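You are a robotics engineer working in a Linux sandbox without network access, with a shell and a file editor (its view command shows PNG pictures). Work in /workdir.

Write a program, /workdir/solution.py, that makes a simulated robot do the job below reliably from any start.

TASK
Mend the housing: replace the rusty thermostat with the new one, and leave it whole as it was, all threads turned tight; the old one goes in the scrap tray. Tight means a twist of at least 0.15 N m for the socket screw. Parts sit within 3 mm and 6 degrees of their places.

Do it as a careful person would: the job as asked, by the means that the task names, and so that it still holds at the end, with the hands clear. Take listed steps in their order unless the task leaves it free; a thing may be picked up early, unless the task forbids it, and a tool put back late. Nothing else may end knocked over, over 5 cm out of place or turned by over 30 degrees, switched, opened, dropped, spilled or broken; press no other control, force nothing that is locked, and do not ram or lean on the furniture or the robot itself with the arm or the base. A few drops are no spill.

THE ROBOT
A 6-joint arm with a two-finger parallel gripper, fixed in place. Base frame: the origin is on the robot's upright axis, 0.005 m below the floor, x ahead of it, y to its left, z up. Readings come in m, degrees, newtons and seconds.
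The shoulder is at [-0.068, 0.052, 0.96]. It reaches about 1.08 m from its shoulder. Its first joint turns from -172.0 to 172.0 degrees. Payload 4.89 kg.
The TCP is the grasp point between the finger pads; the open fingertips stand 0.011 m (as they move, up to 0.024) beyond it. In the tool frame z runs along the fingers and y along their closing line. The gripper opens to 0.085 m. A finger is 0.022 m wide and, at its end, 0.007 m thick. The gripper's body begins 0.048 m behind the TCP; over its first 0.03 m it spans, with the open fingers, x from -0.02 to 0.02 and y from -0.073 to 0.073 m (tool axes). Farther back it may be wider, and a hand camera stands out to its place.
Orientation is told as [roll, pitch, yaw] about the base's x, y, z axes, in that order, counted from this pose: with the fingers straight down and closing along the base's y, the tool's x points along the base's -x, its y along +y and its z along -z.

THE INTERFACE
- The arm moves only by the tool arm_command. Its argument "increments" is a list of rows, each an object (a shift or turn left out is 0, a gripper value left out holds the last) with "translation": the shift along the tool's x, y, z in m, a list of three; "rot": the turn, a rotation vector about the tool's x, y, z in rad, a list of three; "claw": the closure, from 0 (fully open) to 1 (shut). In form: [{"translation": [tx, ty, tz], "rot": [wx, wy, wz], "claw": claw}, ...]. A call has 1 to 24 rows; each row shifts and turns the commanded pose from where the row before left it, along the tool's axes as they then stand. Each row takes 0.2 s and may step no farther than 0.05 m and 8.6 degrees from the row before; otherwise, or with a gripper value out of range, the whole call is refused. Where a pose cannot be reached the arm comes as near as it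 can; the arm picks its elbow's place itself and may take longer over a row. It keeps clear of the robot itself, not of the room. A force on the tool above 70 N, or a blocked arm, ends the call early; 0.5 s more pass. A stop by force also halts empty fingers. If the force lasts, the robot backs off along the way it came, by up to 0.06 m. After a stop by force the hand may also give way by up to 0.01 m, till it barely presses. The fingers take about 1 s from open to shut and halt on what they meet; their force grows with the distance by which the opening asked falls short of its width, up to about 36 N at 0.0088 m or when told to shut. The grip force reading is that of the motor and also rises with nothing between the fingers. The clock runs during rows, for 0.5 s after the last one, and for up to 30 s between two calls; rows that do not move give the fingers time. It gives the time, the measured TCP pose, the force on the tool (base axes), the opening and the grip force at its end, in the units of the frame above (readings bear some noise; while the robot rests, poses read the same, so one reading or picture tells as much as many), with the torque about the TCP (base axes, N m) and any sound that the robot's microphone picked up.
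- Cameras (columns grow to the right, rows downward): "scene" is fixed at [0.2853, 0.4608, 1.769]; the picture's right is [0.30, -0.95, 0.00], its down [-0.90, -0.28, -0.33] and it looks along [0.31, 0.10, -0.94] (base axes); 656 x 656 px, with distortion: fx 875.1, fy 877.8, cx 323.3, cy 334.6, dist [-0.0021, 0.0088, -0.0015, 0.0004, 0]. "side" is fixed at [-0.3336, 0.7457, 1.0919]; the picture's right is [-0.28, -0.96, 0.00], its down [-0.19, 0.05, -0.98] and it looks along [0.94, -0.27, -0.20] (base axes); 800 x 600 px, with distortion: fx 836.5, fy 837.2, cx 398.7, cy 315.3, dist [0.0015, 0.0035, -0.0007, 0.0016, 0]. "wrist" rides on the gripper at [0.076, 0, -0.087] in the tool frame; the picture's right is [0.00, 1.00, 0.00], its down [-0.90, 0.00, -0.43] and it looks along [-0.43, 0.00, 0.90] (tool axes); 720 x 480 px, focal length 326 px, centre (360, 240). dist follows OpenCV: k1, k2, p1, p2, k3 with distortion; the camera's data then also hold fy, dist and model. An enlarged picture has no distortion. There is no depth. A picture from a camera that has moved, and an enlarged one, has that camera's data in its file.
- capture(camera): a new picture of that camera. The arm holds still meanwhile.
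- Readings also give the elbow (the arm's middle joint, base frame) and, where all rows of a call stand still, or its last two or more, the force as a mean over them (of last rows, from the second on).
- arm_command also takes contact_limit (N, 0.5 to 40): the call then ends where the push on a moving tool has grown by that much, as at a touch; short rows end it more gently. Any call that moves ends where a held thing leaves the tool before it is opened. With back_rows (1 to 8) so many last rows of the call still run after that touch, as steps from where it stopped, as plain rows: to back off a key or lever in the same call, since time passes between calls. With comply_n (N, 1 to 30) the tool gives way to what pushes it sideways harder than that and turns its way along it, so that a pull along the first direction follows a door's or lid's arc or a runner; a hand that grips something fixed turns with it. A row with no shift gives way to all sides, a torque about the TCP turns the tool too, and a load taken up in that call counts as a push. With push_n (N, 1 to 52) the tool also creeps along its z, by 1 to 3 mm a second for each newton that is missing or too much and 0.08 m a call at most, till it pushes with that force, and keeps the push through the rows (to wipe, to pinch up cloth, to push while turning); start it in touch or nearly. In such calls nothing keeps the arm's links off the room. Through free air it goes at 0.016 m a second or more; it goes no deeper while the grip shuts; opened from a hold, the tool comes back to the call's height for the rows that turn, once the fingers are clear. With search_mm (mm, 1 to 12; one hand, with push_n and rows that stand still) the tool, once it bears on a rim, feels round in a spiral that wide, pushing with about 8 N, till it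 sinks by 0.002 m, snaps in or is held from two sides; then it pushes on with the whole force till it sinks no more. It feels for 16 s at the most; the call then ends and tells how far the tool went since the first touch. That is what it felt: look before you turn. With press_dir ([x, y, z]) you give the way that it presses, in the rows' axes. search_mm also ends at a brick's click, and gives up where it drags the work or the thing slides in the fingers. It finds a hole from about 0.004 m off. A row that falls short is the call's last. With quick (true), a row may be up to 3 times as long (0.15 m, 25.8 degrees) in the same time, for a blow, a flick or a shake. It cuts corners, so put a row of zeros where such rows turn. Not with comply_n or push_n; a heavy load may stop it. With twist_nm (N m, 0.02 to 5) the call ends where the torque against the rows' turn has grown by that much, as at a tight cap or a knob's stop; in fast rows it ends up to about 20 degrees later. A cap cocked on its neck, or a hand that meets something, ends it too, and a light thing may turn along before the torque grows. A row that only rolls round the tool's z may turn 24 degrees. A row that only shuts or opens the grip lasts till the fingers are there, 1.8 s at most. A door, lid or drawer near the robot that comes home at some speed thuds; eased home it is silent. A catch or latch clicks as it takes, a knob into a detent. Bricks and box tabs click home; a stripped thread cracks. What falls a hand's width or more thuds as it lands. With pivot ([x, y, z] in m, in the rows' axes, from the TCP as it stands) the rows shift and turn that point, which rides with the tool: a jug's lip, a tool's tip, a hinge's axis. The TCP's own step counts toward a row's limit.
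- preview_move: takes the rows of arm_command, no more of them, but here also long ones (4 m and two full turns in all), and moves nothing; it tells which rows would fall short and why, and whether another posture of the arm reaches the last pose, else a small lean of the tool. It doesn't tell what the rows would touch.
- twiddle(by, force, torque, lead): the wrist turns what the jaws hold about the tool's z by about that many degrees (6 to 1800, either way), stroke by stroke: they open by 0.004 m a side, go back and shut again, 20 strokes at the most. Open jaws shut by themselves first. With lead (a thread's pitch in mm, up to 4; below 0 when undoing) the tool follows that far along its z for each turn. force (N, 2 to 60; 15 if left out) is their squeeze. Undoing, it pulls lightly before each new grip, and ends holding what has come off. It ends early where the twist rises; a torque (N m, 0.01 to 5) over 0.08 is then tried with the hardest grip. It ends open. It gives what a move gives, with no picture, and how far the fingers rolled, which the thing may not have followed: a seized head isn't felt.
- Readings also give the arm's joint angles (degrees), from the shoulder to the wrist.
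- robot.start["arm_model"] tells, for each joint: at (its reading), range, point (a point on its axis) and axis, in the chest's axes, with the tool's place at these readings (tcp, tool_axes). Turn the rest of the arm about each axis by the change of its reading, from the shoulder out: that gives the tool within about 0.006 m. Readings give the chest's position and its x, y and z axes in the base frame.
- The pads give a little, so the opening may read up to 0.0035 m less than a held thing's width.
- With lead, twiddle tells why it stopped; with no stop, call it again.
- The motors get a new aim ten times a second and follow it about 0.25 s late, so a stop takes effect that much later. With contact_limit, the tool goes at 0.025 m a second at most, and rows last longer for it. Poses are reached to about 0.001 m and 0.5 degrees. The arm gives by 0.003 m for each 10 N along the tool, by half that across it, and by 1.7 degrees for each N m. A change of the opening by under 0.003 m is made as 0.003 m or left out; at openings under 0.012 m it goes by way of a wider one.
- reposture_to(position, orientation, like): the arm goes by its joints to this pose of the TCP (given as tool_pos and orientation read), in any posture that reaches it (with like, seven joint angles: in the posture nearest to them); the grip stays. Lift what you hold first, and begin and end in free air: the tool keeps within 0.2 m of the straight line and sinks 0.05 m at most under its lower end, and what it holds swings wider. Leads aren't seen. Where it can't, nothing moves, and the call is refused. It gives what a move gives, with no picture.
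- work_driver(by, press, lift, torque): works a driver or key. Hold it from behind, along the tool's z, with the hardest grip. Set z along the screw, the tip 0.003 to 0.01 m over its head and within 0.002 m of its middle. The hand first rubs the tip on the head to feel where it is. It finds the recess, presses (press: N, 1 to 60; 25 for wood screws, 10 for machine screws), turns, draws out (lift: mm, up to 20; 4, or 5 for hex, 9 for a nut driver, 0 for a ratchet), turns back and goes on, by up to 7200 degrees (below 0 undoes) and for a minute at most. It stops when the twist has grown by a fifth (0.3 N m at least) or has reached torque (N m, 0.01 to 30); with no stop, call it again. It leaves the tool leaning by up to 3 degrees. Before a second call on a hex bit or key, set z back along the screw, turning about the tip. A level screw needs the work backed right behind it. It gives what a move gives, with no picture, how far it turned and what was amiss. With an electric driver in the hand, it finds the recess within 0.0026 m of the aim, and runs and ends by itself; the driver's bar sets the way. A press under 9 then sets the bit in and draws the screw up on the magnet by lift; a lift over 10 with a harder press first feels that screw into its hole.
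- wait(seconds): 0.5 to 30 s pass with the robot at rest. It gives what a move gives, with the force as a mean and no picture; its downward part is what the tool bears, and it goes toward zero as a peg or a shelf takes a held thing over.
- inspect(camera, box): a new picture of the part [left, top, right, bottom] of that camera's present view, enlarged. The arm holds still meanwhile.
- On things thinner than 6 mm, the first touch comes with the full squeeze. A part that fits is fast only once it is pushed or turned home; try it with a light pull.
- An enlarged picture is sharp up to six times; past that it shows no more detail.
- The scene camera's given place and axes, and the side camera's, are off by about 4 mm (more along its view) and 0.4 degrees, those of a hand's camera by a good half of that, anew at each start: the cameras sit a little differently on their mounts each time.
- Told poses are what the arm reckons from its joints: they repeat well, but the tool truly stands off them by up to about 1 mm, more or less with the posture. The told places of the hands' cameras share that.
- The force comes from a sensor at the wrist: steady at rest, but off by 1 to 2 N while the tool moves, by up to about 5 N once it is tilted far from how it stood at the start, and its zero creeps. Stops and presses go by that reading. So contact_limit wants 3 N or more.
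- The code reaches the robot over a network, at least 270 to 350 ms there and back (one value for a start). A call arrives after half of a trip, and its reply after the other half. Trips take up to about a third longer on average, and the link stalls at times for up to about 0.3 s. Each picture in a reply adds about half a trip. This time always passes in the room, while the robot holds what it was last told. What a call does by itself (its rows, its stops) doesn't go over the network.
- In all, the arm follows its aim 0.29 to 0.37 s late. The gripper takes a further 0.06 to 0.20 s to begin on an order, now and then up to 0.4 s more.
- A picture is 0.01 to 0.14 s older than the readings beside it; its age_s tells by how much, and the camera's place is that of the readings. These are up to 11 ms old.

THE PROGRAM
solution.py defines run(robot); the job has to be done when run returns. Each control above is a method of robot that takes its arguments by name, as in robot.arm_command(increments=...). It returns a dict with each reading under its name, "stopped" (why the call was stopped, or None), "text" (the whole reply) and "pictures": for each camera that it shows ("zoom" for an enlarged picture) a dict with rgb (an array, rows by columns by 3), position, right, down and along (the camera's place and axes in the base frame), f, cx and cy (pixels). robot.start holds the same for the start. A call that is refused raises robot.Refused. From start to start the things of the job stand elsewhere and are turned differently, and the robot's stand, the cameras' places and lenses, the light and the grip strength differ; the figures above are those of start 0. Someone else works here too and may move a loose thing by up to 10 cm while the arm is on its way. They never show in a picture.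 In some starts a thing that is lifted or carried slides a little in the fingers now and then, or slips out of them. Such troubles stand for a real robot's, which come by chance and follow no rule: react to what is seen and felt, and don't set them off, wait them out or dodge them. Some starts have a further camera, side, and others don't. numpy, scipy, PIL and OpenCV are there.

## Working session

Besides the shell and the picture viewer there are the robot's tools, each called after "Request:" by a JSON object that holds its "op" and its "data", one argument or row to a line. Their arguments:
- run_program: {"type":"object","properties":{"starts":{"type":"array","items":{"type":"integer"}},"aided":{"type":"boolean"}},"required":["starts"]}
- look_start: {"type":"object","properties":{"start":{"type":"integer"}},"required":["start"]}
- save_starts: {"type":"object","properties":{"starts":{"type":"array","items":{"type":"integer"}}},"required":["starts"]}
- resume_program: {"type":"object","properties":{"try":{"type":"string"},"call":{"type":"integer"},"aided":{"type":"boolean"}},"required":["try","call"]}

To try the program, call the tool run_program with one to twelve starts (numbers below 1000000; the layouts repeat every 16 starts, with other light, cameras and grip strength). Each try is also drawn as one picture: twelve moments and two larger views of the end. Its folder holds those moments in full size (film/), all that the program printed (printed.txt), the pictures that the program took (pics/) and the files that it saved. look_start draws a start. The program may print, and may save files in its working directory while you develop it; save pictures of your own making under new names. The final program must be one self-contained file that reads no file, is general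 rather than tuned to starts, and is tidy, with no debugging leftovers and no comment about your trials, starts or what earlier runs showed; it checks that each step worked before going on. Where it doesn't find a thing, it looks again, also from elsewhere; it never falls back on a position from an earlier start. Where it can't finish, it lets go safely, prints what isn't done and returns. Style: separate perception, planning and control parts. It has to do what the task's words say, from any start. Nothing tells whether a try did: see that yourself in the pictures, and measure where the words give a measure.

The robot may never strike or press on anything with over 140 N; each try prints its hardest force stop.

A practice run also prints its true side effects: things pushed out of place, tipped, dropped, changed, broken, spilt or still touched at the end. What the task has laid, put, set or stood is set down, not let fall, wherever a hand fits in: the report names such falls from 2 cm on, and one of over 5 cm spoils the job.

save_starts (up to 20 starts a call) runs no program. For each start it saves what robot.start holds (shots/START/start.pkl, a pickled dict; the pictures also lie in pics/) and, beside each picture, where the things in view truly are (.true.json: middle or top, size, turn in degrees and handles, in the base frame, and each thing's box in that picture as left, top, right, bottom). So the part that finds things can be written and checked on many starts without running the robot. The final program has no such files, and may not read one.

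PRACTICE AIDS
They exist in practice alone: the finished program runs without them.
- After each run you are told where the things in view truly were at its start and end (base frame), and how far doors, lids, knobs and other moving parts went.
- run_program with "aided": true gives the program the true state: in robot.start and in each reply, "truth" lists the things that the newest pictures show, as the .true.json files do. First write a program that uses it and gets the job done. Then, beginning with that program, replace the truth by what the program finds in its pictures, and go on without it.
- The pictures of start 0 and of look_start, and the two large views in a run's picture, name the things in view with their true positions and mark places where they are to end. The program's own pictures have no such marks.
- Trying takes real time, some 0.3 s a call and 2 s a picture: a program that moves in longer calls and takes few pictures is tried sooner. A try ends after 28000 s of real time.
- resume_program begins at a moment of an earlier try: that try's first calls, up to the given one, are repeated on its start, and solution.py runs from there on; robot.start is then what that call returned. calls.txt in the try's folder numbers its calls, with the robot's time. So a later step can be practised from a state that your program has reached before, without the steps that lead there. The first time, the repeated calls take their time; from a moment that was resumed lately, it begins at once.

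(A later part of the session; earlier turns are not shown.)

```bash
cd /workdir && cat src/10_perception.py
```

```text
# ======================================================================================
# Perception
# ======================================================================================

class View:
    """A picture with the camera that took it and, for the hand camera, the hand in front of it."""

    def __init__(self, picture, mount_error=Pose(), hand=None, opening=FULL_OPENING, shrink=1):
        self.picture, self.mount_error, self.hand, self.opening = picture, mount_error, hand, opening
        u, _, v = np.linalg.svd(np.column_stack([picture[k] for k in ("right", "down", "along")]))
        self.told = Pose(picture["position"], u @ v)
        self.pose = self.told @ mount_error
        self.focal = np.array([picture["f"], picture.get("fy", picture["f"])], float) / shrink
        self.centre = np.array([picture["cx"], picture["cy"]], float) / shrink - 0.5
        rgb = cv2.resize(np.asarray(picture["rgb"], np.float32), None, None, 1 / shrink, 1 / shrink, cv2.INTER_AREA)
        if picture.get("dist") is not None:
            matrix = np.diag([*self.focal, 1.0])
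            matrix[:2, 2] = self.centre
            rgb = cv2.undistort(rgb, matrix, np.asarray(picture["dist"], float))
        self.size = np.array(rgb.shape[1::-1])
        self.colours = cv2.GaussianBlur(rgb, (0, 0), 0.8)
        red, green, blue = cv2.split(self.colours)
        light = (red + green + blue) / 3
        self.channels = {
            "light": light,
            "green": green,
            "red": red - green,
            "redness": (red - green) / (light + 20),
            "yellowness": (np.minimum(red, green) - blue) / (light + 20),
        }

    def coarser(self, point, pixel):
        """The view, shrunk till a pixel has about that size at the point."""
        shrink = round(pixel * self.focal[0] / np.linalg.norm(point - self.pose.position))
        return View(self.picture, self.mount_error, self.hand, self.opening, max(shrink, 1))

    def project(self, points):
        seen = self.pose.local(points)
        return seen[..., :2] / np.maximum(seen[..., 2:], 1e-3) * self.focal + self.centre

    def on_level(self, pixels, z):
        flat = (np.asarray(pixels, float) - self.centre) / self.focal
        rays = np.concatenate([flat, np.ones_like(flat[..., :1])], -1) @ self.pose.rotation.T
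        return self.pose.position + rays * (z - self.pose.position[2]) / np.minimum(rays[..., 2:], -1e-3)

    def shows(self, points):
        """Which of the points lie in the picture and not behind a finger."""
        pixels = self.project(points)
        inside = ((pixels >= 3) & (pixels < self.size - 3)).all(-1)
        if self.hand is None:
            return inside
        eye = self.hand.local(self.pose.position)
        rays = self.hand.local(points) - eye
        share = (-0.011 - eye[0]) / np.maximum(rays[..., 0], 1e-6)
        passing = eye + share[..., None] * rays
        return inside & ((share > 1) | (passing[..., 2] < -FINGERTIP) | (np.abs(passing[..., 1]) < self.opening / 2))

    def sample(self, channel, pixels):
        return map_coordinates(self.channels[channel], [pixels[..., 1], pixels[..., 0]], order=1, mode="nearest")

    def at(self, channel, points):
        return self.sample(channel, self.project(points))


# An edge runs anticlockwise seen from above.  Its sign tells whether the channel is higher (1)
# or lower (-1) on the inner side, or either (0); in that case it may name several channels.
Edge = namedtuple("Edge", "points tangents channel sign")
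Fit = namedtuple("Fit", "pose support")


def arc(middle, radius, channel, sign, count=32, span=(0, 360)):
    angles = np.radians(span[0] + (np.arange(count) + 0.5) * (span[1] - span[0]) / count)
    out = np.column_stack([np.cos(angles), np.sin(angles), np.zeros(count)])
    return Edge(np.add(middle, radius * out), np.cross(UP, out), channel, sign)


def segment(start, end, channel, sign, count=16):
    way = np.subtract(end, start)
    points = start + np.linspace(0.06, 0.94, count)[:, None] * way
    return Edge(points, np.tile(way / np.linalg.norm(way), (count, 1)), channel, sign)


def rectangle(middle, half, channel, sign, count=16):
    corners = [np.add(middle, (x * half[0], y * half[1], 0)) for x, y in ((1, -1), (1, 1), (-1, 1), (-1, -1))]
    return polygon(corners, channel, sign, count)


def points_of(edges):
    return np.concatenate([edge.points for edge in edges])


def polygon(corners, channel, sign, count):
    return [segment(corners[i - 1], corners[i], channel, sign, count) for i in range(len(corners))]


def flange_edges(z, inset, channel, sign):
    """The outlet's flange: a disc joined by straight flanks to an ear round each screw."""
    disc, ear = 0.036 - inset, 0.012 - inset
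    edges = []
    for side in (1, -1):
        hub, tip = np.array([0, 0, z]), np.array([side * SCREW_SPACING, 0, z])
        ahead, behind = (side * np.array([0.5, y * 0.75 ** 0.5, 0]) for y in (1, -1))
        facing = 90 - 90 * side
        edges += [arc(tip, ear, channel, sign, 10, (facing - 60, facing + 60)),
                  arc(hub, disc, channel, sign, 8, (facing + 60, facing + 120)),
                  segment(tip + ear * ahead, hub + disc * ahead, channel, sign, 10),
                  segment(hub + disc * behind, tip + ear * behind, channel, sign, 10)]
    return edges


PLATE_EDGES = (rectangle((0, 0, PLATE_EDGE_Z), PLATE_HALF, "red", 1, 20)
               + [arc(bolt, BOLT_RADIUS, "red", -1, 16) for bolt in PLATE_BOLTS])
STAND_EDGES = (rectangle(STAND_MIDDLE, STAND_HALF, "green", -1, 20)[::2]
               + [arc(bolt, BOLT_RADIUS, "light", 1, 20) for bolt in STAND_BOLTS])
HOUSING_EDGES = PLATE_EDGES + [arc((0, 0, OUTLET_SEAT + OUTLET_HEIGHT), OUTLET_BORE, "light", -1, 40)]
BORE_EDGES = [arc((0, 0, OUTLET_HEIGHT), OUTLET_BORE, "light", -1, 40)]
FLANGE_EDGES = flange_edges(OUTLET_FLANGE - 0.0022, 0, "red", 1)
SEAL_EDGES = [arc((0, 0, THERMOSTAT_DISC[1]), THERMOSTAT_DISC[0], "light", 1, 48),
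              arc((0, 0, THERMOSTAT_SEAL[1]), THERMOSTAT_SEAL[0], "light", -1, 48)]


def thermostat_edges(eye):
    """The thermostat's seal and the top of its bridge."""
    return SEAL_EDGES + bridge_edges()[:4]


def outlet_edges(eye):
    """The outlet's bore, its screw holes and the side of its flange that faces the eye."""
    holes = [arc((x, 0, OUTLET_FLANGE), 0.0054, "light", -1, 24) for x in (-SCREW_SPACING, SCREW_SPACING)]
    toward = eye[:2] / (np.linalg.norm(eye[:2]) + 1e-9)
    return BORE_EDGES + holes + [edge for edge in flange_edges(OUTLET_FLANGE, 0.0012, "light", 1)
                                 if edge.points[:, :2].mean(0) @ toward > -0.012]


def screw_edges(eye):
    """The screw's socket, head and shank as the eye sees them; its tip is the origin."""
    facing = np.degrees(np.arctan2(eye[1], eye[0]))
    flank = Pose.upright((0, 0, 0), facing)((0, 0.00405, 0))
    return [arc((0, 0, SCREW_LENGTH), 0.00372, "light", -1, 24),
            arc((0, 0, 0.0267), 0.00568, "light", 1, 12, (facing - 70, facing + 70)),
            arc((0, 0, 0.02785), 0.00616, "light", 0, 10, (facing + 130, facing + 230)),
            arc((0, 0, 0.01983), 0.0065, "light", -1, 8, (facing - 30, facing + 30)),
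            arc((0, 0, 0.0017), 0.00405, "light", 1, 20, (facing - 70, facing + 70)),
            segment(0.012 * UP - flank, 0.002 * UP - flank, "light", 1, 5),
            segment(0.002 * UP + flank, 0.012 * UP + flank, "light", 1, 5)]


def key_edges(eye):
    """The outline of the key's handle, a rounded bar, as the eye sees it; the key's tip is the origin."""
    signs = np.array([(x, y, z) for x in (1, -1) for y in (1, -1) for z in (1, -1)])
    core = signs * np.subtract(HANDLE_HALF, HANDLE_ROUNDING) + (KEY_LENGTH - HANDLE_HALF[2]) * UP
    seen = Rotation.align_vectors([UP], [eye - core.mean(0)])[0].apply(core - eye)
    ring = core[cv2.convexHull((seen[:, :2] / -seen[:, 2:]).astype(np.float32), returnPoints=False)[:, 0]]
    edges = []
    for start, end in zip(ring, np.roll(ring, -1, 0)):
        length = np.linalg.norm(end - start)
        out = np.cross(end - start, eye - start)
        lift = np.cross(out, end - start) * HANDLE_ROUNDING ** 2 / (out @ out)
        out = lift + out / np.linalg.norm(out) * np.sqrt(max(HANDLE_ROUNDING ** 2 - lift @ lift, 0))
        edges.append(segment(start + out, end + out, "red", 1, 40 if length > 0.03 else 12))
    return edges


def match_edge(view, pose, edge, reach):
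    """Seek the edge across its expected course: pixels found, normals, and which of them count."""
    pixels = view.project(pose(edge.points))
    along = view.project(pose(edge.points + 1e-4 * edge.tangents)) - pixels
    along /= np.linalg.norm(along, axis=1, keepdims=True) + 1e-12
    normals = np.column_stack([-along[:, 1], along[:, 0]])
    steps = np.arange(-reach - 1, reach + 1.01, 0.5)
    probes = pixels[:, None] + steps[None, :, None] * normals[:, None]
    probes = np.array([probes + k * along[:, None] for k in (-1.5, 0, 1.5)])
    profiles = np.array([view.sample(channel, probes).mean(0) for channel in edge.channel.split()])
    drops = profiles[..., :-2] - profiles[..., 2:]
    drop = drops[0] * edge.sign if edge.sign else np.linalg.norm(drops, axis=0)
    best = np.argmax(drop[:, 1:-1], 1) + 1
    before, peak, after = (drop[np.arange(len(best)), best + k] for k in (-1, 0, 1))
    found = (peak > 2.5) & (peak >= before) & (peak >= after) & view.shows(pose(edge.points))
    offsets = steps[best + 1] + found * 0.25 * (before - after) / np.minimum(before - 2 * peak + after, -1e-6)
    return pixels + offsets[:, None] * normals, normals, found


def fit_edges(sightings, arrange, spread, reaches):
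    """Lay model edges on pictures.

    sightings: pairs of a view and the edges that it should show.  arrange: gives the model's pose
    for a vector of corrections, whose likely sizes are in spread.  reaches: search widths in pixels.
    """
    spread = np.array(spread, float)
    clouds = [points_of(edges) for _, edges in sightings]

    def misses(scaled):
        pose = arrange(scaled * spread)
        return np.concatenate([((view.project(pose(cloud)) - pixels) * normals).sum(1)[found]
                               for (view, _), cloud, (pixels, normals, found) in zip(sightings, clouds, matches)])

    def costs(scaled):
        miss = misses(scaled)
        return np.concatenate([np.sign(miss) * softness * np.sqrt(np.log1p((miss / softness) ** 2)), scaled])

    best = np.zeros(len(spread))
    for reach in reaches:
        pose, softness = arrange(best * spread), reach / 4
        matches = [[np.concatenate(part) for part in zip(*(match_edge(view, pose, edge, reach) for edge in edges))]
                   for view, edges in sightings]
        best = least_squares(costs, best, method="lm", max_nfev=12 * len(best) + 12).x
    pose = arrange(best * spread)
    shown = sum(view.shows(pose(cloud)).sum() for (view, _), cloud in zip(sightings, clouds))
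    return Fit(pose, (np.abs(misses(best)) < 1.3).sum() / max(shown, 0.5 * sum(map(len, clouds))))


def fit_upright(sightings, guess, spread, reaches):
    """Refine the place of an upright thing; spread is that across, in height and in yaw."""
    def arrange(change):
        return guess @ Pose.upright(change[:3], change[3])

    return fit_edges(sightings, arrange, (spread[0], *spread), reaches)


def blobs(mask, least, closing=5):
    """The outlines of the patches in a mask, the largest first."""
    mask = cv2.morphologyEx(mask.astype(np.uint8), cv2.MORPH_CLOSE, np.ones((closing, closing), np.uint8))
    outlines, _ = cv2.findContours(mask, cv2.RETR_EXTERNAL, cv2.CHAIN_APPROX_NONE)
    return [o[:, 0].astype(float) for o in sorted(outlines, key=cv2.contourArea, reverse=True)
            if cv2.contourArea(o) >= least]


def bounding_box(points):
    """Middle, side lengths and yaw of the smallest level rectangle round some points."""
    middle, sides, yaw = cv2.minAreaRect((points[:, :2] * 1000).astype(np.float32))
    return np.array([*np.divide(middle, 1000), points[0, 2]]), np.divide(sides, 1000), yaw


def plate_guesses(view, outline):
    """The poses at which a red patch would be the base plate, seen whole along one side."""
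    eye = view.pose.position
    middle, sides, yaw = bounding_box(view.on_level(outline, eye[2] - 1.0))
    for quarter in range(4):
        seen = np.roll(sides, quarter) / 2 + 1e-6
        for scale in PLATE_HALF / seen:
            frame = Pose.upright(eye + scale * (middle - eye) - PLATE_EDGE_Z * UP, yaw + 90 * quarter)
            for way in (1, -1):
                yield frame @ Pose((*(way * (PLATE_HALF - scale * seen)), 0))


def housing_likeness(view, pose):
    """How well the colours agree with a red plate, its bright bolts and the dark stand beside it."""
    def border(margin):
        return points_of(rectangle((0, 0, PLATE_EDGE_Z), np.add(PLATE_HALF, margin), "red", 1))

    def share_red(points):
        return np.mean(view.at("redness", pose(points)) > 0.15)

    stand = view.at("light", pose(points_of(rectangle(STAND_MIDDLE, (0.04, 0.03), "light", 1))))
    bolts = view.at("light", pose(STAND_BOLTS))
    return (share_red(border(-0.004)) - share_red(border(0.007)) - 0.3 * share_red(PLATE_BOLTS)
            + 0.2 * np.mean(stand < 0.6 * bolts.max()) + 0.3 * share_red([(*KEY_SLEEVE, STAND_TOP + KEY_LENGTH - 0.008)]))


def find_housing(view):
    """The housing's frame to about a centimetre from one picture, or None."""
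    red = view.channels["redness"] > 0.15 + np.maximum(view.channels["yellowness"], 0)
    guesses = [guess for outline in blobs(red, 250)[:12] for guess in plate_guesses(view, outline)]
    guesses.sort(key=lambda guess: -housing_likeness(view, guess))
    fits = [fit_upright([(view, PLATE_EDGES + STAND_EDGES)], guess, (0.05, 0.1, 5), (6, 3, 2)) for guess in guesses[:6]]
    fits = [fit for fit in fits if fit.support > 0.5 and housing_likeness(view, fit.pose) > 0.6]
    return max(fits, key=lambda fit: fit.support).pose if fits else None


def calibrate(sightings, housing, level_known=False):
    """Fit the housing's frame and the error of the hand camera's mount to views from several sides."""
    def arrange(change):
        error = Pose.nudge(change[4:7], change[7:])
        for view, _ in sightings:
            view.pose = view.told @ error
        return housing @ Pose.upright(change[:3], change[3])

    spread = (0.01, 0.01, 0.0001 if level_known else 0.01, 2) + (0.0015,) * 3 + (0.15,) * 3
    fit = fit_edges(sightings, arrange, spread, (28, 16, 8, 4, 3))
    view = sightings[0][0]
    return fit, view.told.inverse() @ view.pose


def find_tray(view, bench):
    """The yellow tray's frame on the bench, or None."""
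    for outline in blobs(view.channels["yellowness"] > 0.4, 400):
        middle, sides, yaw = bounding_box(view.on_level(outline, bench + 0.7 * TRAY_RIM))
        if np.abs(np.sort(sides)[::-1] / 2 - TRAY_HALF).max() < 0.016:
            return Pose.upright((*middle[:2], bench), yaw + 90 * (sides[1] > sides[0]))
    return None


def level_grid(frame, half, z, step):
    """A level lattice of points about a frame's origin."""
    x, y = np.meshgrid(np.arange(-half[0], half[0], step), np.arange(-half[1], half[1], step))
    return frame(np.stack([x, y, np.full_like(x, z)], -1))


def peaks(grid, score, least, apart, count):
    """The points of a lattice with the highest scores, no two of them close together."""
    places = []
    while len(places) < count and score.max() > least:
        places.append(grid[np.unravel_index(np.argmax(score), score.shape)])
        score = score * (np.linalg.norm((grid - places[-1]) * (1, 1, 0.4), axis=-1) > apart)
    return places


def ring_places(view, frame, half, z, dark, bright, count=4, step=0.001):
    """Where a level ring of radius dark is darker, all the way round, than one of radius bright."""
    grid = level_grid(frame, half, z, step)
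    level = np.log(view.at("light", grid) + 15)
    score = np.zeros_like(level)
    for angle in np.radians(np.arange(0, 360, 15)):
        def ring(radius):
            shift = np.round(radius / step * np.array([np.sin(angle), np.cos(angle)])).astype(int)
            return np.roll(level, shift, (0, 1))
        score += np.clip(ring(bright) - ring(dark), -0.5, 0.5) / 12
    return [place - z * UP for place in peaks(grid, score * view.shows(grid), 0.35, 0.015, count)]


def rustiness(view, pose):
    disc = arc((0, 0, THERMOSTAT_DISC[1]), 0.021, "redness", 1).points
    return float(np.median(view.at("redness", pose(disc))))


def find_thermostat(view, frame, half, rusty):
    """The rusty or the new thermostat, standing near a frame's origin and at its height, or None."""
    places = ring_places(view, frame, half, THERMOSTAT_DISC[1], 0.0259, 0.0215)
    fits = [fit_upright([(view, SEAL_EDGES)], Pose(place), (0.005, 0.002, 1), (6, 3)) for place in places]
    fits = [fit for fit in fits if fit.support > 0.55 and (rustiness(view, fit.pose) > 0.25) == rusty]
    return turned_to_fit(view, max(fits, key=lambda fit: fit.support).pose, bridge_edges(), 180) if fits else None


def bridge_edges():
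    """The thermostat's bridge: a flat top with a sloping leg at each end."""
    top, foot, side = THERMOSTAT_HEIGHT, THERMOSTAT_DISC[1] + 0.001, BRIDGE_WIDTH / 2 - 0.0001
    edges = rectangle((0, 0, top), (0.009, side), "light", 0, 8)
    for end in (1, -1):
        edges += [segment((end * 0.009, y, top), (end * 0.0222, y, foot), "light", 0, 8) for y in (side, -side)]
    return edges


def turned_to_fit(view, pose, edges, period):
    """The pose, turned about its upright so that the picture shows the edges most strongly."""
    points = points_of(edges)
    tangents = np.concatenate([edge.tangents for edge in edges])

    def strength(trial):
        pixels = view.project(trial(points))
        along = view.project(trial(points + 1e-4 * tangents)) - pixels
        across = 1.5 * along[:, ::-1] * (1, -1) / (np.linalg.norm(along, axis=1, keepdims=True) + 1e-12)
        channel = edges[0].channel
        return np.sqrt(np.abs(view.sample(channel, pixels + across) - view.sample(channel, pixels - across))).sum()

    return max((pose @ Pose.upright((0, 0, 0), yaw) for yaw in np.arange(-period / 2, period / 2)), key=strength)


def find_outlet(view, frame, half):
    """The outlet, standing near a frame's origin and at its height, or None."""
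    fits = []
    for place in ring_places(view, frame, half, OUTLET_HEIGHT, OUTLET_BORE - 0.002, OUTLET_BORE + 0.0012):
        bore = fit_upright([(view, BORE_EDGES)], Pose(place, frame.rotation), (0.005, 0.001, 1), (8, 3))
        if bore.support > 0.6:
            turned = turned_to_fit(view, bore.pose, FLANGE_EDGES, 180)
            edges = outlet_edges(turned.local(view.pose.position))
            fits.append(fit_upright([(view, edges)], turned, (0.005, 0.001, 3), (6, 3, 2)))
    fits = [fit for fit in fits if fit.support > 0.5]
    return max(fits, key=lambda fit: fit.support).pose if fits else None


def check_place(view, edges_of, pose):
    """Fit a thing that should be standing at about a pose."""
    edges = edges_of(pose.local(view.pose.position))
    return max((fit_upright([(view, edges)], pose, (0.003, 0.002, 3), reaches) for reaches in ((6, 3), (16, 8, 3))),
               key=lambda fit: fit.support)


def fit_held(view, edges_of, held):
    """The pose in the hand of a thing between the fingers, which may have slid or swung on the pads."""
    pinch = Pose((0, 0, -0.016))

    def refined(start, reaches):
        def arrange(change):
            return view.hand @ pinch @ Pose.nudge(change[:3], change[3:]) @ pinch.inverse() @ start

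        edges = edges_of((view.hand @ start).local(view.pose.position))
        fit = fit_edges([(view, edges)], arrange, (0.005, 0.0005, 0.005, 0.1, 8, 1), reaches)
        return Fit(view.hand.inverse() @ fit.pose, fit.support)

    starts = [pinch @ Pose.nudge((x, 0, 0), (0, swing, 0)) @ pinch.inverse() @ held
              for x in (0, -0.003, 0.003, -0.007, 0.007) for swing in (0, -6, 6, -13, 13)]
    fits = [refined(held, (4, 3))] + [refined(start, (18, 8, 3)) for start in starts]
    return refined(max(fits, key=lambda fit: fit.support).pose, (3, 2))


def changes(before, after, bench):
    """How surely each pixel of a picture differs from an earlier picture taken from about the same place."""
    pixels = np.stack(np.meshgrid(*map(np.arange, after.size)), -1)
    source = before.project(after.on_level(pixels, bench + 0.02)).astype(np.float32)
    old = np.log(cv2.remap(before.colours, source, None, cv2.INTER_LINEAR, borderMode=cv2.BORDER_REPLICATE) + 25)
    new = np.log(after.colours + 25)
    new -= np.median(new - old, (0, 1))
    gaps = []
    for shift in np.ndindex(3, 3):
        gap = new - (old + np.roll(old, np.subtract(shift, 1), (0, 1))) / 2
        grey = gap.mean(-1)
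        gaps.append(np.maximum(grey, -0.6 * grey) + 2.5 * np.linalg.norm(gap - grey[..., None], axis=-1))
    return np.clip((np.min(gaps, 0) - 0.1) / 0.12, 0, 1).astype(np.float32)



def changed_places(earlier, later, housing, size, count=5):
    """Where two rounds of pictures show that a thing of some size has come or gone, the likeliest first."""
    grid = np.array([level_grid(housing @ Pose((0, -0.04, 0)), (0.42, 0.23), z, 0.003) for z in np.arange(0.006, 0.1, 0.01)])
    total, seen = 0.0, 0.5
    for before, after in zip(earlier, later):
        after.channels["change"] = np.sqrt(cv2.GaussianBlur(changes(before, after, housing.position[2]), (0, 0), 200 * size))
        shown = after.shows(grid)
        total, seen = total + shown * after.at("change", grid), seen + shown
    return peaks(grid, total / seen - 0.5 * housing.local(grid)[..., 2], 0.15, 0.02 + size / 2, count)


def hidden_by(solid, points, eye, growth):
    """Which of the points a convex solid, grown by a little, hides from the eye."""
    slope = (eye - points) @ solid.equations[:, :3].T
    crossing = (growth - points @ solid.equations[:, :3].T - solid.equations[:, 3]) / (slope + 1e-12)
    return np.where(slope < 0, crossing, 0).max(1) < np.where(slope < 0, 1, crossing).min(1)


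def body_edges(body, eye, fineness=24):
    """The outlines and rims of a body as an eye on any side of it sees them."""
    turn = Rotation.align_vectors([UP], [eye])[0]
    spacing = body.height / fineness
    curves = [(None, *arc((x, 0, z), radius, "", 0, int(6.3 * radius / spacing))[:2]) for x, z, radius in body.rims]
    for solid in body.solids:
        seen = turn.apply(solid.points - eye)
        order = cv2.convexHull((seen[:, :2] / -seen[:, 2:]).astype(np.float32), returnPoints=False)[:, 0]
        order = np.append(order, order[0])
        run = np.append(0, np.cumsum(np.linalg.norm(np.diff(seen[order, :2], axis=0), axis=1)))
        before, middle, after = (
            np.column_stack([np.interp(np.arange(0, run[-1], spacing) + k * spacing, run, values, period=run[-1])
                             for values in solid.points[order].T]) for k in (-0.3, 0, 0.3))
        curves.append((solid, middle, (after - before) / spacing))
    points, tangents = (np.concatenate([curve[k] for curve in curves]) for k in (1, 2))
    hidden = np.zeros(len(points), bool)
    for solid in body.solids:
        growth = [-0.0003 if owner in (None, solid) else 0.0002 for owner, curve, _ in curves for _ in curve]
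        hidden |= hidden_by(solid, points, eye, np.array(growth)[:, None])
    return [Edge(points[~hidden], tangents[~hidden], "light red", 0)]


def edge_maps(view):
    """For each of twelve directions across, how well each pixel lies near an edge of the picture."""
    level = np.log(view.colours + 25)
    dx, dy = (cv2.Sobel(level, -1, *order) / 8 for order in ((1, 0), (0, 1)))
    doubled = ((dx + 1j * dy) ** 2).sum(-1)
    strength = np.clip(np.sqrt(np.abs(doubled)) / 0.08, 0, 1)
    maps = [strength * np.cos(np.angle(doubled) / 2 - angle) ** 8 for angle in np.arange(12) * np.pi / 12]
    maps = np.array([cv2.GaussianBlur(cv2.dilate(each.astype(np.float32), np.ones((3, 3))), (0, 0), 1) for each in maps])
    return maps - 0.5 * maps.mean(0)


def body_guesses(views, body, near):
    """Poses of a body with its middle near a point, the ones that best match the pictures' edges first."""
    lattice = np.arange(-0.55, 0.56, 0.05) * body.height
    centres = near + np.stack(np.meshgrid(lattice, lattice, lattice), -1).reshape(-1, 3)
    pad = 100
    maps = [np.pad(edge_maps(view), ((0, 0), (pad, pad), (pad, pad))) for view in views]
    cells = [np.clip(np.round(view.project(centres)), 0, view.size - 1).astype(int) for view in views]

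    def likeness(view, pose, layers):
        edge, = body_edges(body, pose.local(view.pose.position), 14)
        pixels = view.project(pose(edge.points))
        along = view.project(pose(edge.points + 1e-4 * edge.tangents)) - pixels
        ways = np.round(np.arctan2(along[:, 1], along[:, 0]) * 12 / np.pi + 6).astype(int) % 12
        shifts = np.clip(np.round(pixels - view.project(near)).astype(int) + pad, 0, 2 * pad)
        return sum(layers[way, y:y + view.size[1], x:x + view.size[0]] for way, (x, y) in zip(ways, shifts)) / (len(ways) + 20)

    guesses = []
    for tilt, roll in itertools.product(range(0, 181, 15), [0] if body.is_round else range(0, 180, 15)):
        for bearing in np.linspace(0, 360, round(24 * np.sin(np.radians(tilt))) or 1, endpoint=False):
            turned = lying(body, (0, 0, 0), bearing, tilt, roll)
            score = sum(likeness(view, turned.shifted(near), layers)[cell[:, 1], cell[:, 0]]
                        for view, layers, cell in zip(views, maps, cells))
            guesses.append((score.max(), turned.shifted(centres[score.argmax()])))
    return [pose for _, pose in sorted(guesses, key=lambda guess: -guess[0])]


def lying(body, middle, bearing, tilt, roll):
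    """The pose of a body whose axis is tilted toward a bearing."""
    turn = Rotation.from_euler("ZYZ", (bearing, tilt, roll), degrees=True)
    return Pose(middle, turn.as_matrix()) @ Pose(-body.height / 2 * UP)


def find_body(views, body, near, levels):
    """The pose of a body near a point, however it lies.  levels: heights of flat tops that it may rest on."""
    rough = [view.coarser(near, body.height / 100 + 0.00025) for view in views]
    fine = [view.coarser(near, body.height / 200 + 0.00016) for view in views]
    middle = Pose(body.height / 2 * UP)

    def refined(pose, pictures, reaches, freedom=1.0):
        def arrange(change):
            centre = Pose(pose(middle.position))
            return centre @ Pose.nudge(change[:3], change[3:]) @ centre.inverse() @ pose

        sightings = [(view, body_edges(body, pose.local(view.pose.position))) for view in pictures]
        return fit_edges(sightings, arrange, (0.003, 0.003, 0.003 * freedom, 8 * freedom, 8 * freedom, 8), reaches)

    fit = max((refined(refined(pose, rough, (5, 3)).pose, fine, (5, 4)) for pose in body_guesses(rough, body, near)[:16]),
              key=lambda fit: fit.support)
    for rest, level in itertools.product((0, body.toppled), levels):
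        hinge = np.cross(UP, fit.pose.rotation[:, 2])
        turn = Pose.nudge(turn=hinge / (np.linalg.norm(hinge) + 1e-9) * (rest - fit.pose.tilt))
        resting = Pose(fit.pose(middle.position), turn.rotation @ fit.pose.rotation) @ middle.inverse()
        sunk = level - resting(corners_of(body.solids))[:, 2].min()
        if abs(rest - fit.pose.tilt) * body.height < 0.6 and abs(sunk) < 0.004:
            settled = refined(resting.shifted(sunk * UP), fine, (10, 6), 0.002)
            if settled.support > 0.45 * fit.support:
                return Fit(settled.pose, fit.support)
    return fit
```

```bash
cd /workdir && cat dev/hook.py dev/x_fumble.py dev/build.py dev/rec.sh dev/sum.sh dev/sec.sh dev/xp.py dev/lib.py dev/t_fall.py
```

```text
# ---------------- development hook ----------------
import pickle as _pk, traceback as _tb
np.set_printoptions(precision=2, suppress=True, linewidth=200)
_LOG = None
_JOB = [None]
def note(*a):
    print(*a, file=_LOG, flush=True)
class _Proxy:
    def __init__(s, r):
        s._r = r; s.start = r.start; s.Refused = r.Refused; s.n = 0; s.seen = {}
    def __getattr__(s, name):
        def call(**kw):
            s.n += 1
            o = getattr(s._r, name)(**kw)
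            H = _JOB[0].housing if _JOB[0] is not None and _JOB[0].housing is not None else Pose()
            k = {a: (len(b) if a == 'increments' else b) for a, b in kw.items()}
            if 'tool_pos' in o:
                p = H.inverse() @ Pose(o['tool_pos'], Rotation.from_euler('xyz', o['orientation'], degrees=True).as_matrix())
                extra = [f'{a}={o[a]}' for a in o if 'sound' in a or 'heard' in a]
                note(f"{s.n} t={o['time_s']} {name[:3]} {list(k.values())} p={p.position*1000} y={p.yaw:.1f} tl={p.tilt:.1f} F={np.array(o.get('mean force', o['force']))@H.rotation} T={np.array(o['ft_torque'])@H.rotation} w={o['gripper_width']*1000:.1f} g={o['gripper_force']}", (o['stopped'] or '')[:170], *extra)
                if name not in ('arm_command', 'wait') or 'short' in o['text']: note('   TEXT', o['text'].split('chest axes')[-1].split('\n', 1)[-1])
            else:
                note(s.n, name, k, o['text'][:200].replace('\n', ' ') if 'preview' in name and 'fall short' in o['text'] else '')
            if name in ('capture', 'inspect') and _JOB[0] is not None:
                a = _JOB[0].arm
                pic = list(o['pictures'].values())[0]
                _pk.dump(dict(n=s.n, pos=np.array(pic['position']), f=pic['f'], cx=pic['cx'], age=pic.get('age_s'), H=(H.position, H.rotation), hand=(a.pose.position, a.pose.rotation), err=(a.mount_error.position, a.mount_error.rotation), w=a.opening, truth=o.get('truth'), stack=[f.name for f in _tb.extract_stack()[:-1]][-7:]), open('views.pkl', 'ab'))
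            lines = []
            for t in o.get('truth') or []:
                if 'centre' in t: lines.append((t['name'], tuple(t['centre']), t.get('yaw'), t.get('tilt'), tuple(t.get('foot_top_z', ()))))
            for l in lines:
                if l not in s.seen.get(l[0], []):
                    note('      *', l[0], H.local(l[1]) * 1000, 'yaw', None if l[2] is None else round(wrapped(l[2] - H.yaw)), 'tilt', l[3], (np.array(l[4]) - H.position[2]) * 1000)
            for l in lines: s.seen[l[0]] = [m for m in lines if m[0] == l[0]]
            return o
        return call
_run = run
_plan = Job.plan
_init = Job.__init__
def _init2(self, robot):
    _init(self, robot); _JOB[0] = self
Job.__init__ = _init2
def _state(job):
    def enc(v):
        if isinstance(v, Part): return ('PART', v.name)
        if isinstance(v, Pose): return ('POSE', v.position.tolist(), v.rotation.tolist())
        if isinstance(v, dict): return {k: enc(x) for k, x in v.items()}
        if isinstance(v, np.ndarray): return v.tolist()
        if isinstance(v, np.floating): return float(v)
        return v
    return dict(job={k: enc(v) for k, v in vars(job).items() if k not in ('arm', 'robot', 'rounds', 'loose')}, arm={k: enc(v) for k, v in vars(job.arm).items() if k not in ('robot', 'reading', 'lens')})
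RESUME = None
def _plan2(self):
    steps = _plan(self)
    if RESUME:
        def dec(v):
            if isinstance(v, tuple) and v and v[0] == 'POSE': return Pose(v[1], v[2])
            if isinstance(v, tuple) and v and v[0] == 'PART': return [p for p in (KEY, OUTLET, OLD, NEW, *SCREWS.values()) if p.name == v[1]][0]
            if isinstance(v, dict): return {k: dec(x) for k, x in v.items()}
            return v
        for k, v in RESUME['job'].items(): setattr(self, k, dec(v))
        for k, v in RESUME['arm'].items(): setattr(self.arm, k, dec(v))
        steps = steps[RESUME['index']:RESUME.get('stop')]
    def wrap(i, name, f):
        def g():
            note('=====', i, name)
            print(repr(dict(_state(self), index=i, name=name, call=self.arm.robot.n)), file=open('states.txt', 'a'))
            f()
        return name, g
    return [wrap(i + (RESUME['index'] if RESUME else 0), *s) for i, s in enumerate(steps)]
Job.plan = _plan2
def run(robot):
    global _LOG
    _LOG = open('log.txt', 'w')
    _run(_Proxy(robot))
# practice only: open the fingers once in some carries, to exercise the recovery
FUMBLE = globals().get('FUMBLE', 0.7)
_route = low_route
_mv = Arm.move
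_fum = dict(rng=None, done=set(), arm=False)
def _route2(*a):
    _fum['arm'] = True
    return _route(*a)
low_route = _route2
def _move(self, *goals, **kw):
    job = _JOB[0]
    if _fum['arm']:
        _fum['arm'] = False
        if _fum['rng'] is None: _fum['rng'] = np.random.default_rng(int(abs(job.housing.position[0]) * 1e7))
        rng = _fum['rng']
        names = [f.name for f in _tb.extract_stack()]
        key = (job.carried.name, names[names.index('persist') + 2])
        if 'recover' not in names and key not in _fum['done'] and len(goals) > 5:
            _fum['done'].add(key)
            if rng.random() < (FUMBLE.get(job.carried.name.split()[-1], 0) if isinstance(FUMBLE, dict) else FUMBLE):
                steps = self.steps_through(goals, kw['stride'])
                k = rng.integers(1, len(steps))
                steps = (steps + steps[-1:] * 3)[:k + 2]
                steps[k] = Step(steps[k].pose, job.carried.width + 0.03)
                try: self.follow(steps)
                except Dropped: pass
                note('FUMBLE', job.carried.name, job.housing.local((self.pose @ job.held).position) * 1000)
                self.follow([Step(self.aim.shifted(0.02 * i * UP)) for i in (1, 2)])
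                raise Dropped('fumbled')
    return _mv(self, *goals, **kw)
Arm.move = _move
import glob,sys,re
src=''.join(open(f).read() for f in sorted(glob.glob('/workdir/src/*.py')))
if len(sys.argv)==1:
    src=''.join(l for l in src.splitlines(True) if not re.match(r'\s*note\(',l))
open('/workdir/solution.py','w').write(src+''.join(open(f).read() for f in sys.argv[1:]))
#!/bin/bash
# compact story of the recoveries
for r in "$@"; do echo "--- $r"; grep -E "^(=====|[A-Z]{4,})" runs/$r/log.txt | grep -vE "${SKIP:-^(HELD|LIFT|TIGHT)}" | sed -E 's/^FOUND.* (0\.[0-2][0-9]?|0\.3[0-2]?)$/f/; s/^FOUND [a-z ]*\[[^]]*\]/F/; s/^SEEN [a-z ]*\[[^]]*\] [^ ]*/S/; s/^LOWER [a-z ]*/L /; s/^(PINCH [^ ]*) \[[^]]*\]/\1/; s/ +/ /g; s/\[ /[/; s/^===== ([0-9]+).*/#\1/; s/ thermostat//; s/ screw//; s/hex //; /^(F |FUMBLE)/s/\.[0-9]*([] ])/\1/g' | tr '\n' '|'; echo; done
#!/bin/bash
for r in "$@"; do echo "--- $r"; grep -E "^(=====|[A-Z]{4,})" runs/$r/log.txt | grep -vE "${SKIP:-^HELD}" | sed -E 's/ +/ /g; s/^===== ([0-9]+).*/#\1/; s/ thermostat//; s/ screw//; s/hex //' | tr '\n' '|'; echo; done
#!/bin/bash
# sec.sh rundir from to : log between section indices, compact
awk -v a="$2" -v b="$3" '/^=====/{s=$2} (s>=a && s<=b)' runs/$1/log.txt | sed -E 's/([0-9]\.[0-9])[0-9]([] ].*F=)/\1\2/; s/ +/ /g; s/\[ /[/g; s/ \]/]/g; s/stopped in row ([0-9]+): the force on the tool changed.*/TOUCH\1/'
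"""xp.py RUN INDEX [experiment.py] [stop]: build a solution that resumes with the state of a step"""
import sys,subprocess
run,idx=sys.argv[1],int(sys.argv[2])
st=[eval(l.replace('np.float64','float')) for l in open(f'/workdir/runs/{run}/states.txt')]
s=[x for x in st if x['index']==idx][-1]
if len(sys.argv)>4: s['stop']=int(sys.argv[4])
t=f'RESUME={s!r}\n'
if len(sys.argv)>3 and sys.argv[3]!='-':
    t+=open(sys.argv[3]).read()+'''
_plan3=Job.plan
def _plan4(self):
    _plan3(self); self.arm.forget_aim()
    return [('experiment',lambda: experiment(self))]
Job.plan=_plan4
'''
open('/tmp/xp_hook.py','w').write(t)
subprocess.run(['python3','/workdir/dev/build.py','/workdir/dev/hook.py','/tmp/xp_hook.py'],check=True)
print(s['name'],'call',s['call'])
import glob,pickle,json,time,sys,os
exec(''.join(open(f).read() for f in sorted(glob.glob('/workdir/src/*.py'))))
np.set_printoptions(precision=2,suppress=True,linewidth=170)
def picf(f):
    f=f[:-4] if f.endswith('.png') else f
    p=json.load(open(f+'.json')); p['rgb']=cv2.imread(f+'.png')[...,::-1].copy(); return p
def pk(d,n): return pickle.load(open(f'{d}/{n}.pkl','rb'))
def draw(pic,view,pts,col=(0,255,0),im=None):
    im=pic['rgb'][...,::-1].copy() if im is None else im
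    for p in view.project(pts):
        if abs(p).max()<5000: cv2.circle(im,tuple(np.round(p).astype(int)),1,col,-1)
    return im
def mont(ims,cols,out='/workdir/pics/m.png',w=640):
    ims=[cv2.resize(i,(w,int(i.shape[0]*w/i.shape[1]))) for i in ims]; h=max(i.shape[0] for i in ims)
    ims=[np.pad(i,((0,h-i.shape[0]),(0,0),(0,0))) for i in ims]
    while len(ims)%cols: ims.append(ims[0]*0)
    cv2.imwrite(out,np.vstack([np.hstack(ims[i:i+cols]) for i in range(0,len(ims),cols)]))
def views(run):
    """the pictures of a run with the state at which they were taken"""
    d='/workdir/runs/'+run; out=[]
    js=[(f[:-5],json.load(open(f))) for f in sorted(glob.glob(d+'/pics/*.json')) if 'true' not in f]
    with open(d+'/views.pkl','rb') as f:
        while True:
            try: v=pickle.load(f)
            except EOFError: break
            m=[n for n,j in js if np.allclose(j['position'],v['pos'],atol=1e-6) and j['f']==v['f'] and j['cx']==v['cx'] and j.get('age_s')==v['age']]
            if not m: continue
            v['file']=m[-1]; v['run']=run
            for k in('H','hand','err'): v[k]=Pose(*v[k])
            out.append(v)
    return out
def vw(v):
    p=picf(v['file']); w=View(p) if v['file'].endswith(('scene','side')) else View(p,v['err'],v['hand'],v['w']); w.pic=p; return w
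def lab(v,im=None):
    im=cv2.imread(v['file']+'.png') if im is None else im
    cv2.putText(im,f"{v['run']} {v['n']}",(4,16),0,0.55,(0,255,255),1); return im
def drops(pattern='018_*'):
    """deliberate drops: before, after and close views with the truth"""
    import re
    out=[]
    for d in sorted(glob.glob('/workdir/runs/'+pattern)):
        vs=views(os.path.basename(d)); n=0
        for l in open(d+'/log.txt'):
            m=re.match(r'(\d+) ',l)
            if m: n=int(m.group(1))
            if l.startswith('FELL'):
                name=l[5:l.index('[')].strip(); x=[float(t) for t in re.findall(r'-?\d+\.?\d*(?:e[-+]\d+)?',l)]
                pre=[v for v in vs if v['n']<n]; close=[v for v in vs if n<v['n']<=n+12 and '_close' in v['stack']]
                out.append(dict(run=os.path.basename(d),name=name,at=np.array(x[:2])/1000,c=np.array(x[2:5])/1000,tilt=x[5],H=pre[-1]['H'],before=[v for v in pre if '_before' in v['stack']][-3:],after=[v for v in pre if '_after' in v['stack']][-3:],close=close))
    return [o for o in out if o['c'][2]>-0.1]
def searches(pattern):
    """every close look of a search: part, point, views, truth of the things of that kind"""
    import re
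    out=[]
    for d in sorted(glob.glob('/workdir/runs/'+pattern)):
        run=os.path.basename(d); cache=f'/tmp/srch_{run}.pkl'
        if os.path.exists(cache): out+=pickle.load(open(cache,'rb')); continue
        vs=views(run); n=0; res=[]
        for l in open(d+'/log.txt'):
            m=re.match(r'(\d+) ',l)
            if m: n=int(m.group(1))
            if l.startswith('FOUND'):
                name=l[6:l.index('[')].strip(); x=[float(t) for t in re.findall(r'-?\d+\.?\d*(?:e[-+]\d+)?',l)]
                cl=[v for v in vs if v['n']<=n and 'close_views' in v['stack']][-5:]; H=cl[0]['H']
                tn={'outlet':'water outlet','left screw':'socket screw','right screw':'socket screw'}.get(name,name)
                p=np.array(x[:3])/1000
                ts=[(H.local(t['centre']),t['tilt']) for v in cl for t in v['truth'] or [] if t['name']==tn]
                t=min(ts,key=lambda t:np.linalg.norm(t[0]-p)) if ts else (np.ones(3),0)
                res.append(dict(run=run,n=n,name=name,p=p,c=t[0],tilt=t[1],close=cl,H=H))
        pickle.dump(res,open(cache,'wb')); out+=res
    return out
"""t_fall.py PATTERN KIND [true|false] : offline test of find_body"""
import os; os.environ['OMP_NUM_THREADS']=os.environ['OPENBLAS_NUM_THREADS']='1'
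exec(open('/workdir/dev/lib.py').read())
cv2.setNumThreads(1)
from multiprocessing import Pool
D=[dict(d,p=d['c']+np.random.default_rng(i).uniform(-.008,.008,3)) for i,d in enumerate(drops())] if sys.argv[1]=='018' else searches(sys.argv[1])
def sol(n): return SCREW_BODY if 'screw' in n else KEY_BODY if 'key' in n else OUTLET_BODY if 'outlet' in n else THERMOSTAT_BODY
def one(i):
    d=D[i]; B=sol(d['name']); H=d['H']; t=time.time()
    vs=[vw(v) for v in d['close']]
    f=find_body(vs,B,H(d['p']),H.position[2]+np.array([0,.008] if not os.environ.get('FREE') else []))
    e=H.local(f.pose(B.height/2*UP))-d['c']
    ims=[]
    for w in vs:
        im=w.pic['rgb'][...,::-1].copy()
        for q in w.project(f.pose(body_edges(B,f.pose.local(w.pose.position),30)[0].points)): cv2.circle(im,tuple(np.round(q).astype(int)),1,(0,255,255),-1)
        cv2.putText(im,str(i),(150,80),0,1.4,(0,255,255),2); ims.append(im)
    return (f"{i} e={np.linalg.norm(e[:2])*1000:.1f},{e[2]*1000:.1f} t{f.pose.tilt:.0f}/{d['tilt']:.0f} s={f.support:.2f}" if want else f"{i} {f.support:.2f}"),ims
want=sys.argv[3]=='true'; ids=[]; seen=set()
for i,d in enumerate(D):
    k=(d['run'],tuple(np.round(d['c'],3)) if want else tuple(np.round(d['p']/.03)))
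    dist=np.abs(d['c']-d['p']).max()/sol(d['name']).height
    if d['close'] and sys.argv[2] in d['name'] and (dist<0.55 if want else dist>1) and k not in seen: seen.add(k); ids.append(i)
with Pool(os.cpu_count()) as P: R=P.map(one,ids,1)
print(' | '.join(r[0] for r in R))
pickle.dump(dict(zip(ids,[r[1] for r in R])),open('/tmp/fall.pkl','wb'))
```

```bash
cd /workdir && sed -n 160,168p src/40_job.py; ls runs | grep 022; dev/sec.sh 022_start43 7 7 | cut -c1-230 | tail -42
```

```text
    def seen_at(self, part, place):
        """Where the hand camera shows a part that should be at a place, or None if it is not there."""
        fit = check_place(self.look_at(part, place), part.edges, place)
        note("SEEN", part.name, place.local(fit.pose.position) * 1000, round(fit.pose.yaw - place.yaw, 1), round(fit.support, 2))
        return fit.pose if fit.support > 0.4 else None

    # ---- taking and putting ----

    def take(self, part):
022_start19
022_start36
022_start39
022_start43
022_start48
022_start49
022_start50
022_start51
022_start52
022_start53
022_start54
022_start55
===== 7 put the outlet back
269 preview_move {'increments': 14} 
270 t=615.3 arm [2] p=[0.1 -0.03 175.1] y=0.0 tl=0.2 F=[-1.98 0.02 0.5] T=[-0. -0.27 -0.01] w=85.1 g=0.1 
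271 t=618.7 arm [12] p=[0.1 -79.73 260.5] y=89.9 tl=0.3 F=[-1.49 -0.62 0.3] T=[0.09 -0.21 0.01] w=85.1 g=0.0 
272 capture {'camera': 'wrist'} 
273 preview_move {'increments': 4} 
274 t=621.4 arm [5] p=[-150.4 -40.43 230.1] y=90.2 tl=0.3 F=[-1.08 -1.33 1.8] T=[0.2 -0.09 0.01] w=85.1 g=0.1 
275 capture {'camera': 'wrist'} 
276 preview_move {'increments': 6} 
277 t=625.8 arm [9] p=[148.3 -40.14 230.2] y=90.3 tl=0.1 F=[-1.63 -0.48 1.1] T=[0.07 -0.21 0.02] w=85.1 g=0.0 
278 capture {'camera': 'wrist'} 
279 t=630.0 arm [8] p=[-70.3 -139.98 175.4] y=90.3 tl=0.1 F=[-0.7 0.29 1.] T=[-0.04 -0.06 0.01] w=55.1 g=0.0 
280 t=631.8 arm [4] p=[-70.4 -139.97 103.] y=89.7 tl=0.0 F=[-1.2 0.09 1.] T=[-0.02 -0.13 0.02] w=55.1 g=0.0 
281 inspect {'camera': 'wrist', 'box': [236, 142, 482, 328]} 
SEEN outlet [0.31 -0.12 -0.34] -0.1 0.81
282 t=636.1 arm [14, 4.0] p=[-69.9 -140.05 75.6] y=89.7 tl=0.0 F=[-1.56 -0.69 1.3] T=[0.1 -0.2 0.03] w=55.1 g=0.1 
283 t=638.4 arm [3] p=[-69.8 -140.05 75.6] y=89.7 tl=0.1 F=[-1.11 -0.28 1.6] T=[0.04 -0.13 0.03] w=33.8 g=36.5 
 * water outlet [-70.04 -140.83 36.2] yaw 0 tilt 0 [-0.8 72.2]
284 t=640.2 arm [4, 10] p=[-70.4 -139.41 85.4] y=89.8 tl=0.0 F=[-1.14 -0.69 -0.8] T=[0.1 -0.14 0.] w=33.8 g=37.3 
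 * water outlet [-70.74 -140.11 45.2] yaw 0 tilt 0 [9.2 81.2]
285 t=644.8 arm [18] p=[0.5 0.46 172.4] y=89.8 tl=0.2 F=[-0.8 -2.04 9.2] T=[-0.04 -0.3 0.02] w=33.4 g=36.6 
 * new thermostat [0.25 0.46 52.2] yaw -179 tilt 0 [24.2 81.2]
 * water outlet [0.8 -12.98 124.2] yaw -8 tilt 24 [73.2 175.2]
286 t=646.1 arm [1] p=[0.2 1.31 171.9] y=90.3 tl=0.6 F=[-0.65 -0.77 15.1] T=[0.18 -0.38 0.02] w=33.4 g=36.8 
 * water outlet [0.81 -11.56 124.2] yaw -7 tilt 25 [72.2 176.2]
```

```bash
cd /workdir && dev/sec.sh 022_start36 7 7 | grep -E "^[A-Z]|outlet" | cut -c1-200; echo;  dev/sec.sh 022_start55 7 7 | grep -E "^[A-Z]|outlet" | cut -c1-200
```

```text
===== 7 put the outlet back
SEEN outlet [0.51 -0.43 2.45] -0.1 0.59
 * water outlet [-68.74 -139.25 46.71] yaw 0 tilt 0 [10.71 82.71]
 * water outlet [1.24 0.1 128.71] yaw 0 tilt 0 [92.71 164.71]
 * water outlet [1.24 0.1 129.71] yaw 0 tilt 0 [92.71 165.71]
HELD outlet [-0.52 -1.48 2.07] [-1.07 0.13 -0.15] 0.72
 * water outlet [0.52 0.79 124.71] yaw 0 tilt 1 [87.71 161.71]
 * water outlet [0.52 0.79 123.71] yaw 0 tilt 1 [87.71 160.71]
HELD outlet [-0.22 0.37 0.09] [0.02 0.24 -0.16] 0.83
 * water outlet [1.24 0.1 125.71] yaw 0 tilt 0 [88.71 161.71]
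 * water outlet [1.24 0.1 125.71] yaw 0 tilt 0 [89.71 161.71]
HELD outlet [-0.33 -1.21 1.4] [-1.12 0.21 -0.17] 0.74
 * water outlet [0.52 0.79 124.71] yaw 0 tilt 1 [88.71 161.71]
HELD outlet [-0.45 -1.29 1.02] [-1.14 0.2 -0.18] 0.74
 * water outlet [1.21 1.52 102.71] yaw 0 tilt 1 [65.71 138.71]
 * water outlet [1.21 1.52 97.71] yaw 0 tilt 1 [60.71 134.71]
LOWER outlet True 4.0
 * water outlet [-0.86 -0.65 94.71] yaw 5 tilt 0 [58.71 130.71]
EASED -2.3
SEEN outlet [-0.7 -2.21 2.81] 5.0 0.53
SEEN outlet [-0.02 1.1 1.53] 0.7 0.54
 * water outlet [-0.86 -0.65 104.71] yaw 5 tilt 0 [68.71 140.71]
 * water outlet [-0.2 1.49 124.71] yaw 0 tilt 0 [88.71 161.71]
HELD outlet [0.07 -0.17 1.56] [-1.04 -0.15 0.16] 0.74
 * water outlet [0.52 0.79 123.71] yaw 0 tilt 1 [86.71 160.71]
HELD outlet [0.45 -0.41 1.66] [-1.07 -0.32 0.16] 0.75
 * water outlet [-0.2 1.49 102.71] yaw 0 tilt 1 [65.71 139.71]
 * water outlet [-0.17 0.07 96.71] yaw 0 tilt 1 [59.71 133.71]
LOWER outlet True 3.6
 * water outlet [0.55 -0.62 94.71] yaw 7 tilt 0 [58.71 130.71]
EASED -2.2
SEEN outlet [0.39 0.09 0.09] 2.5 0.43
SEEN outlet [-0.39 -0.67 1.21] 5.1 0.57
 * water outlet [0.55 -0.62 103.71] yaw 7 tilt 0 [67.71 139.71]
 * water outlet [0.55 -0.62 124.71] yaw 4 tilt 0 [88.71 160.71]
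HELD outlet [-0.05 -2.09 0.12] [-1.12 0.1 4.44] 0.75
 * water outlet [0.52 0.79 124.71] yaw 0 tilt 1 [87.71 160.71]
HELD outlet [-0.37 0.34 -0.5] [0.01 0.21 4.4] 0.85
 * water outlet [0.55 -0.62 124.71] yaw 0 tilt 0 [88.71 160.71]
HELD outlet [-0.43 0.19 -0.87] [-0.04 0.18 4.4] 0.87
 * water outlet [0.55 -0.62 103.71] yaw 0 tilt 0 [67.71 139.71]
 * water outlet [0.55 -0.62 94.71] yaw 0 tilt 0 [58.71 130.71]
LOWER outlet True -0.1
SEEN outlet [0.32 0.09 -0.26] 0.1 0.74

===== 7 put the outlet back
SEEN outlet [0.29 0.02 -0.14] -0.0 0.78
 * water outlet [-1.55 -139.48 36.12] yaw 0 tilt 0 [0.12 72.12]
 * water outlet [-0.8 -140.13 46.12] yaw 0 tilt 0 [10.12 82.12]
 * water outlet [0.98 -115.19 36.12] yaw -2 tilt 0 [0.12 72.12]
DROPPED
FOUND outlet [-6. -162. 6.] [0.28 -115.93 36.] 0 0.48
SEEN outlet [0.06 0.07 0.02] 0.1 0.78
 * water outlet [0.32 -115.95 36.12] yaw -2 tilt 0 [0.12 72.12]
 * water outlet [0.32 -115.95 45.12] yaw -2 tilt 0 [9.12 81.12]
 * water outlet [0.57 0.33 128.12] yaw 0 tilt 0 [92.12 164.12]
 * water outlet [1.32 -0.33 128.12] yaw 0 tilt 0 [92.12 164.12]
HELD outlet [0.1 -3.28 -0.52] [-1.3 -0.03 0.09] 0.72
 * water outlet [0.47 1.74 125.12] yaw 0 tilt 1 [88.12 162.12]
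HELD outlet [-0.03 -3.14 -0.72] [-1.33 0.01 0.07] 0.72
 * water outlet [0.37 3.15 102.12] yaw 0 tilt 1 [65.12 139.12]
 * water outlet [0.37 3.15 97.12] yaw 0 tilt 1 [60.12 134.12]
LOWER outlet True 3.9
 * water outlet [-0.09 -0.43 95.12] yaw 3 tilt 1 [58.12 132.12]
EASED 0.5
 * water outlet [-0.09 -0.43 94.12] yaw 3 tilt 0 [58.12 130.12]
SEEN outlet [-0.45 -2.35 2.96] 3.0 0.57
SEEN outlet [0.14 -0.26 2.5] -0.1 0.57
 * water outlet [-0.09 -0.43 104.12] yaw 3 tilt 0 [68.12 140.12]
 * water outlet [0.37 3.15 125.12] yaw 1 tilt 0 [89.12 161.12]
 * water outlet [0.37 3.15 125.12] yaw 1 tilt 0 [88.12 161.12]
HELD outlet [-0.2 -0.31 1.] [-1.08 -0.01 0.51] 0.73
 * water outlet [-0.29 2.39 124.12] yaw 0 tilt 1 [87.12 161.12]
 * water outlet [0.47 1.74 124.12] yaw 0 tilt 1 [87.12 161.12]
HELD outlet [-0.33 -0.01 0.58] [-1.11 -0.04 0.41] 0.74
 * water outlet [-0.29 2.39 103.12] yaw 0 tilt 1 [66.12 140.12]
 * water outlet [0.37 3.15 97.12] yaw 0 tilt 1 [60.12 134.12]
LOWER outlet True 4.1
 * water outlet [1.32 -0.33 95.12] yaw 0 tilt 1 [57.12 132.12]
EASED 0.8
 * water outlet [0.57 0.33 94.12] yaw 0 tilt 0 [58.12 130.12]
SEEN outlet [0.4 -0.15 -0.08] -0.0 0.74
```

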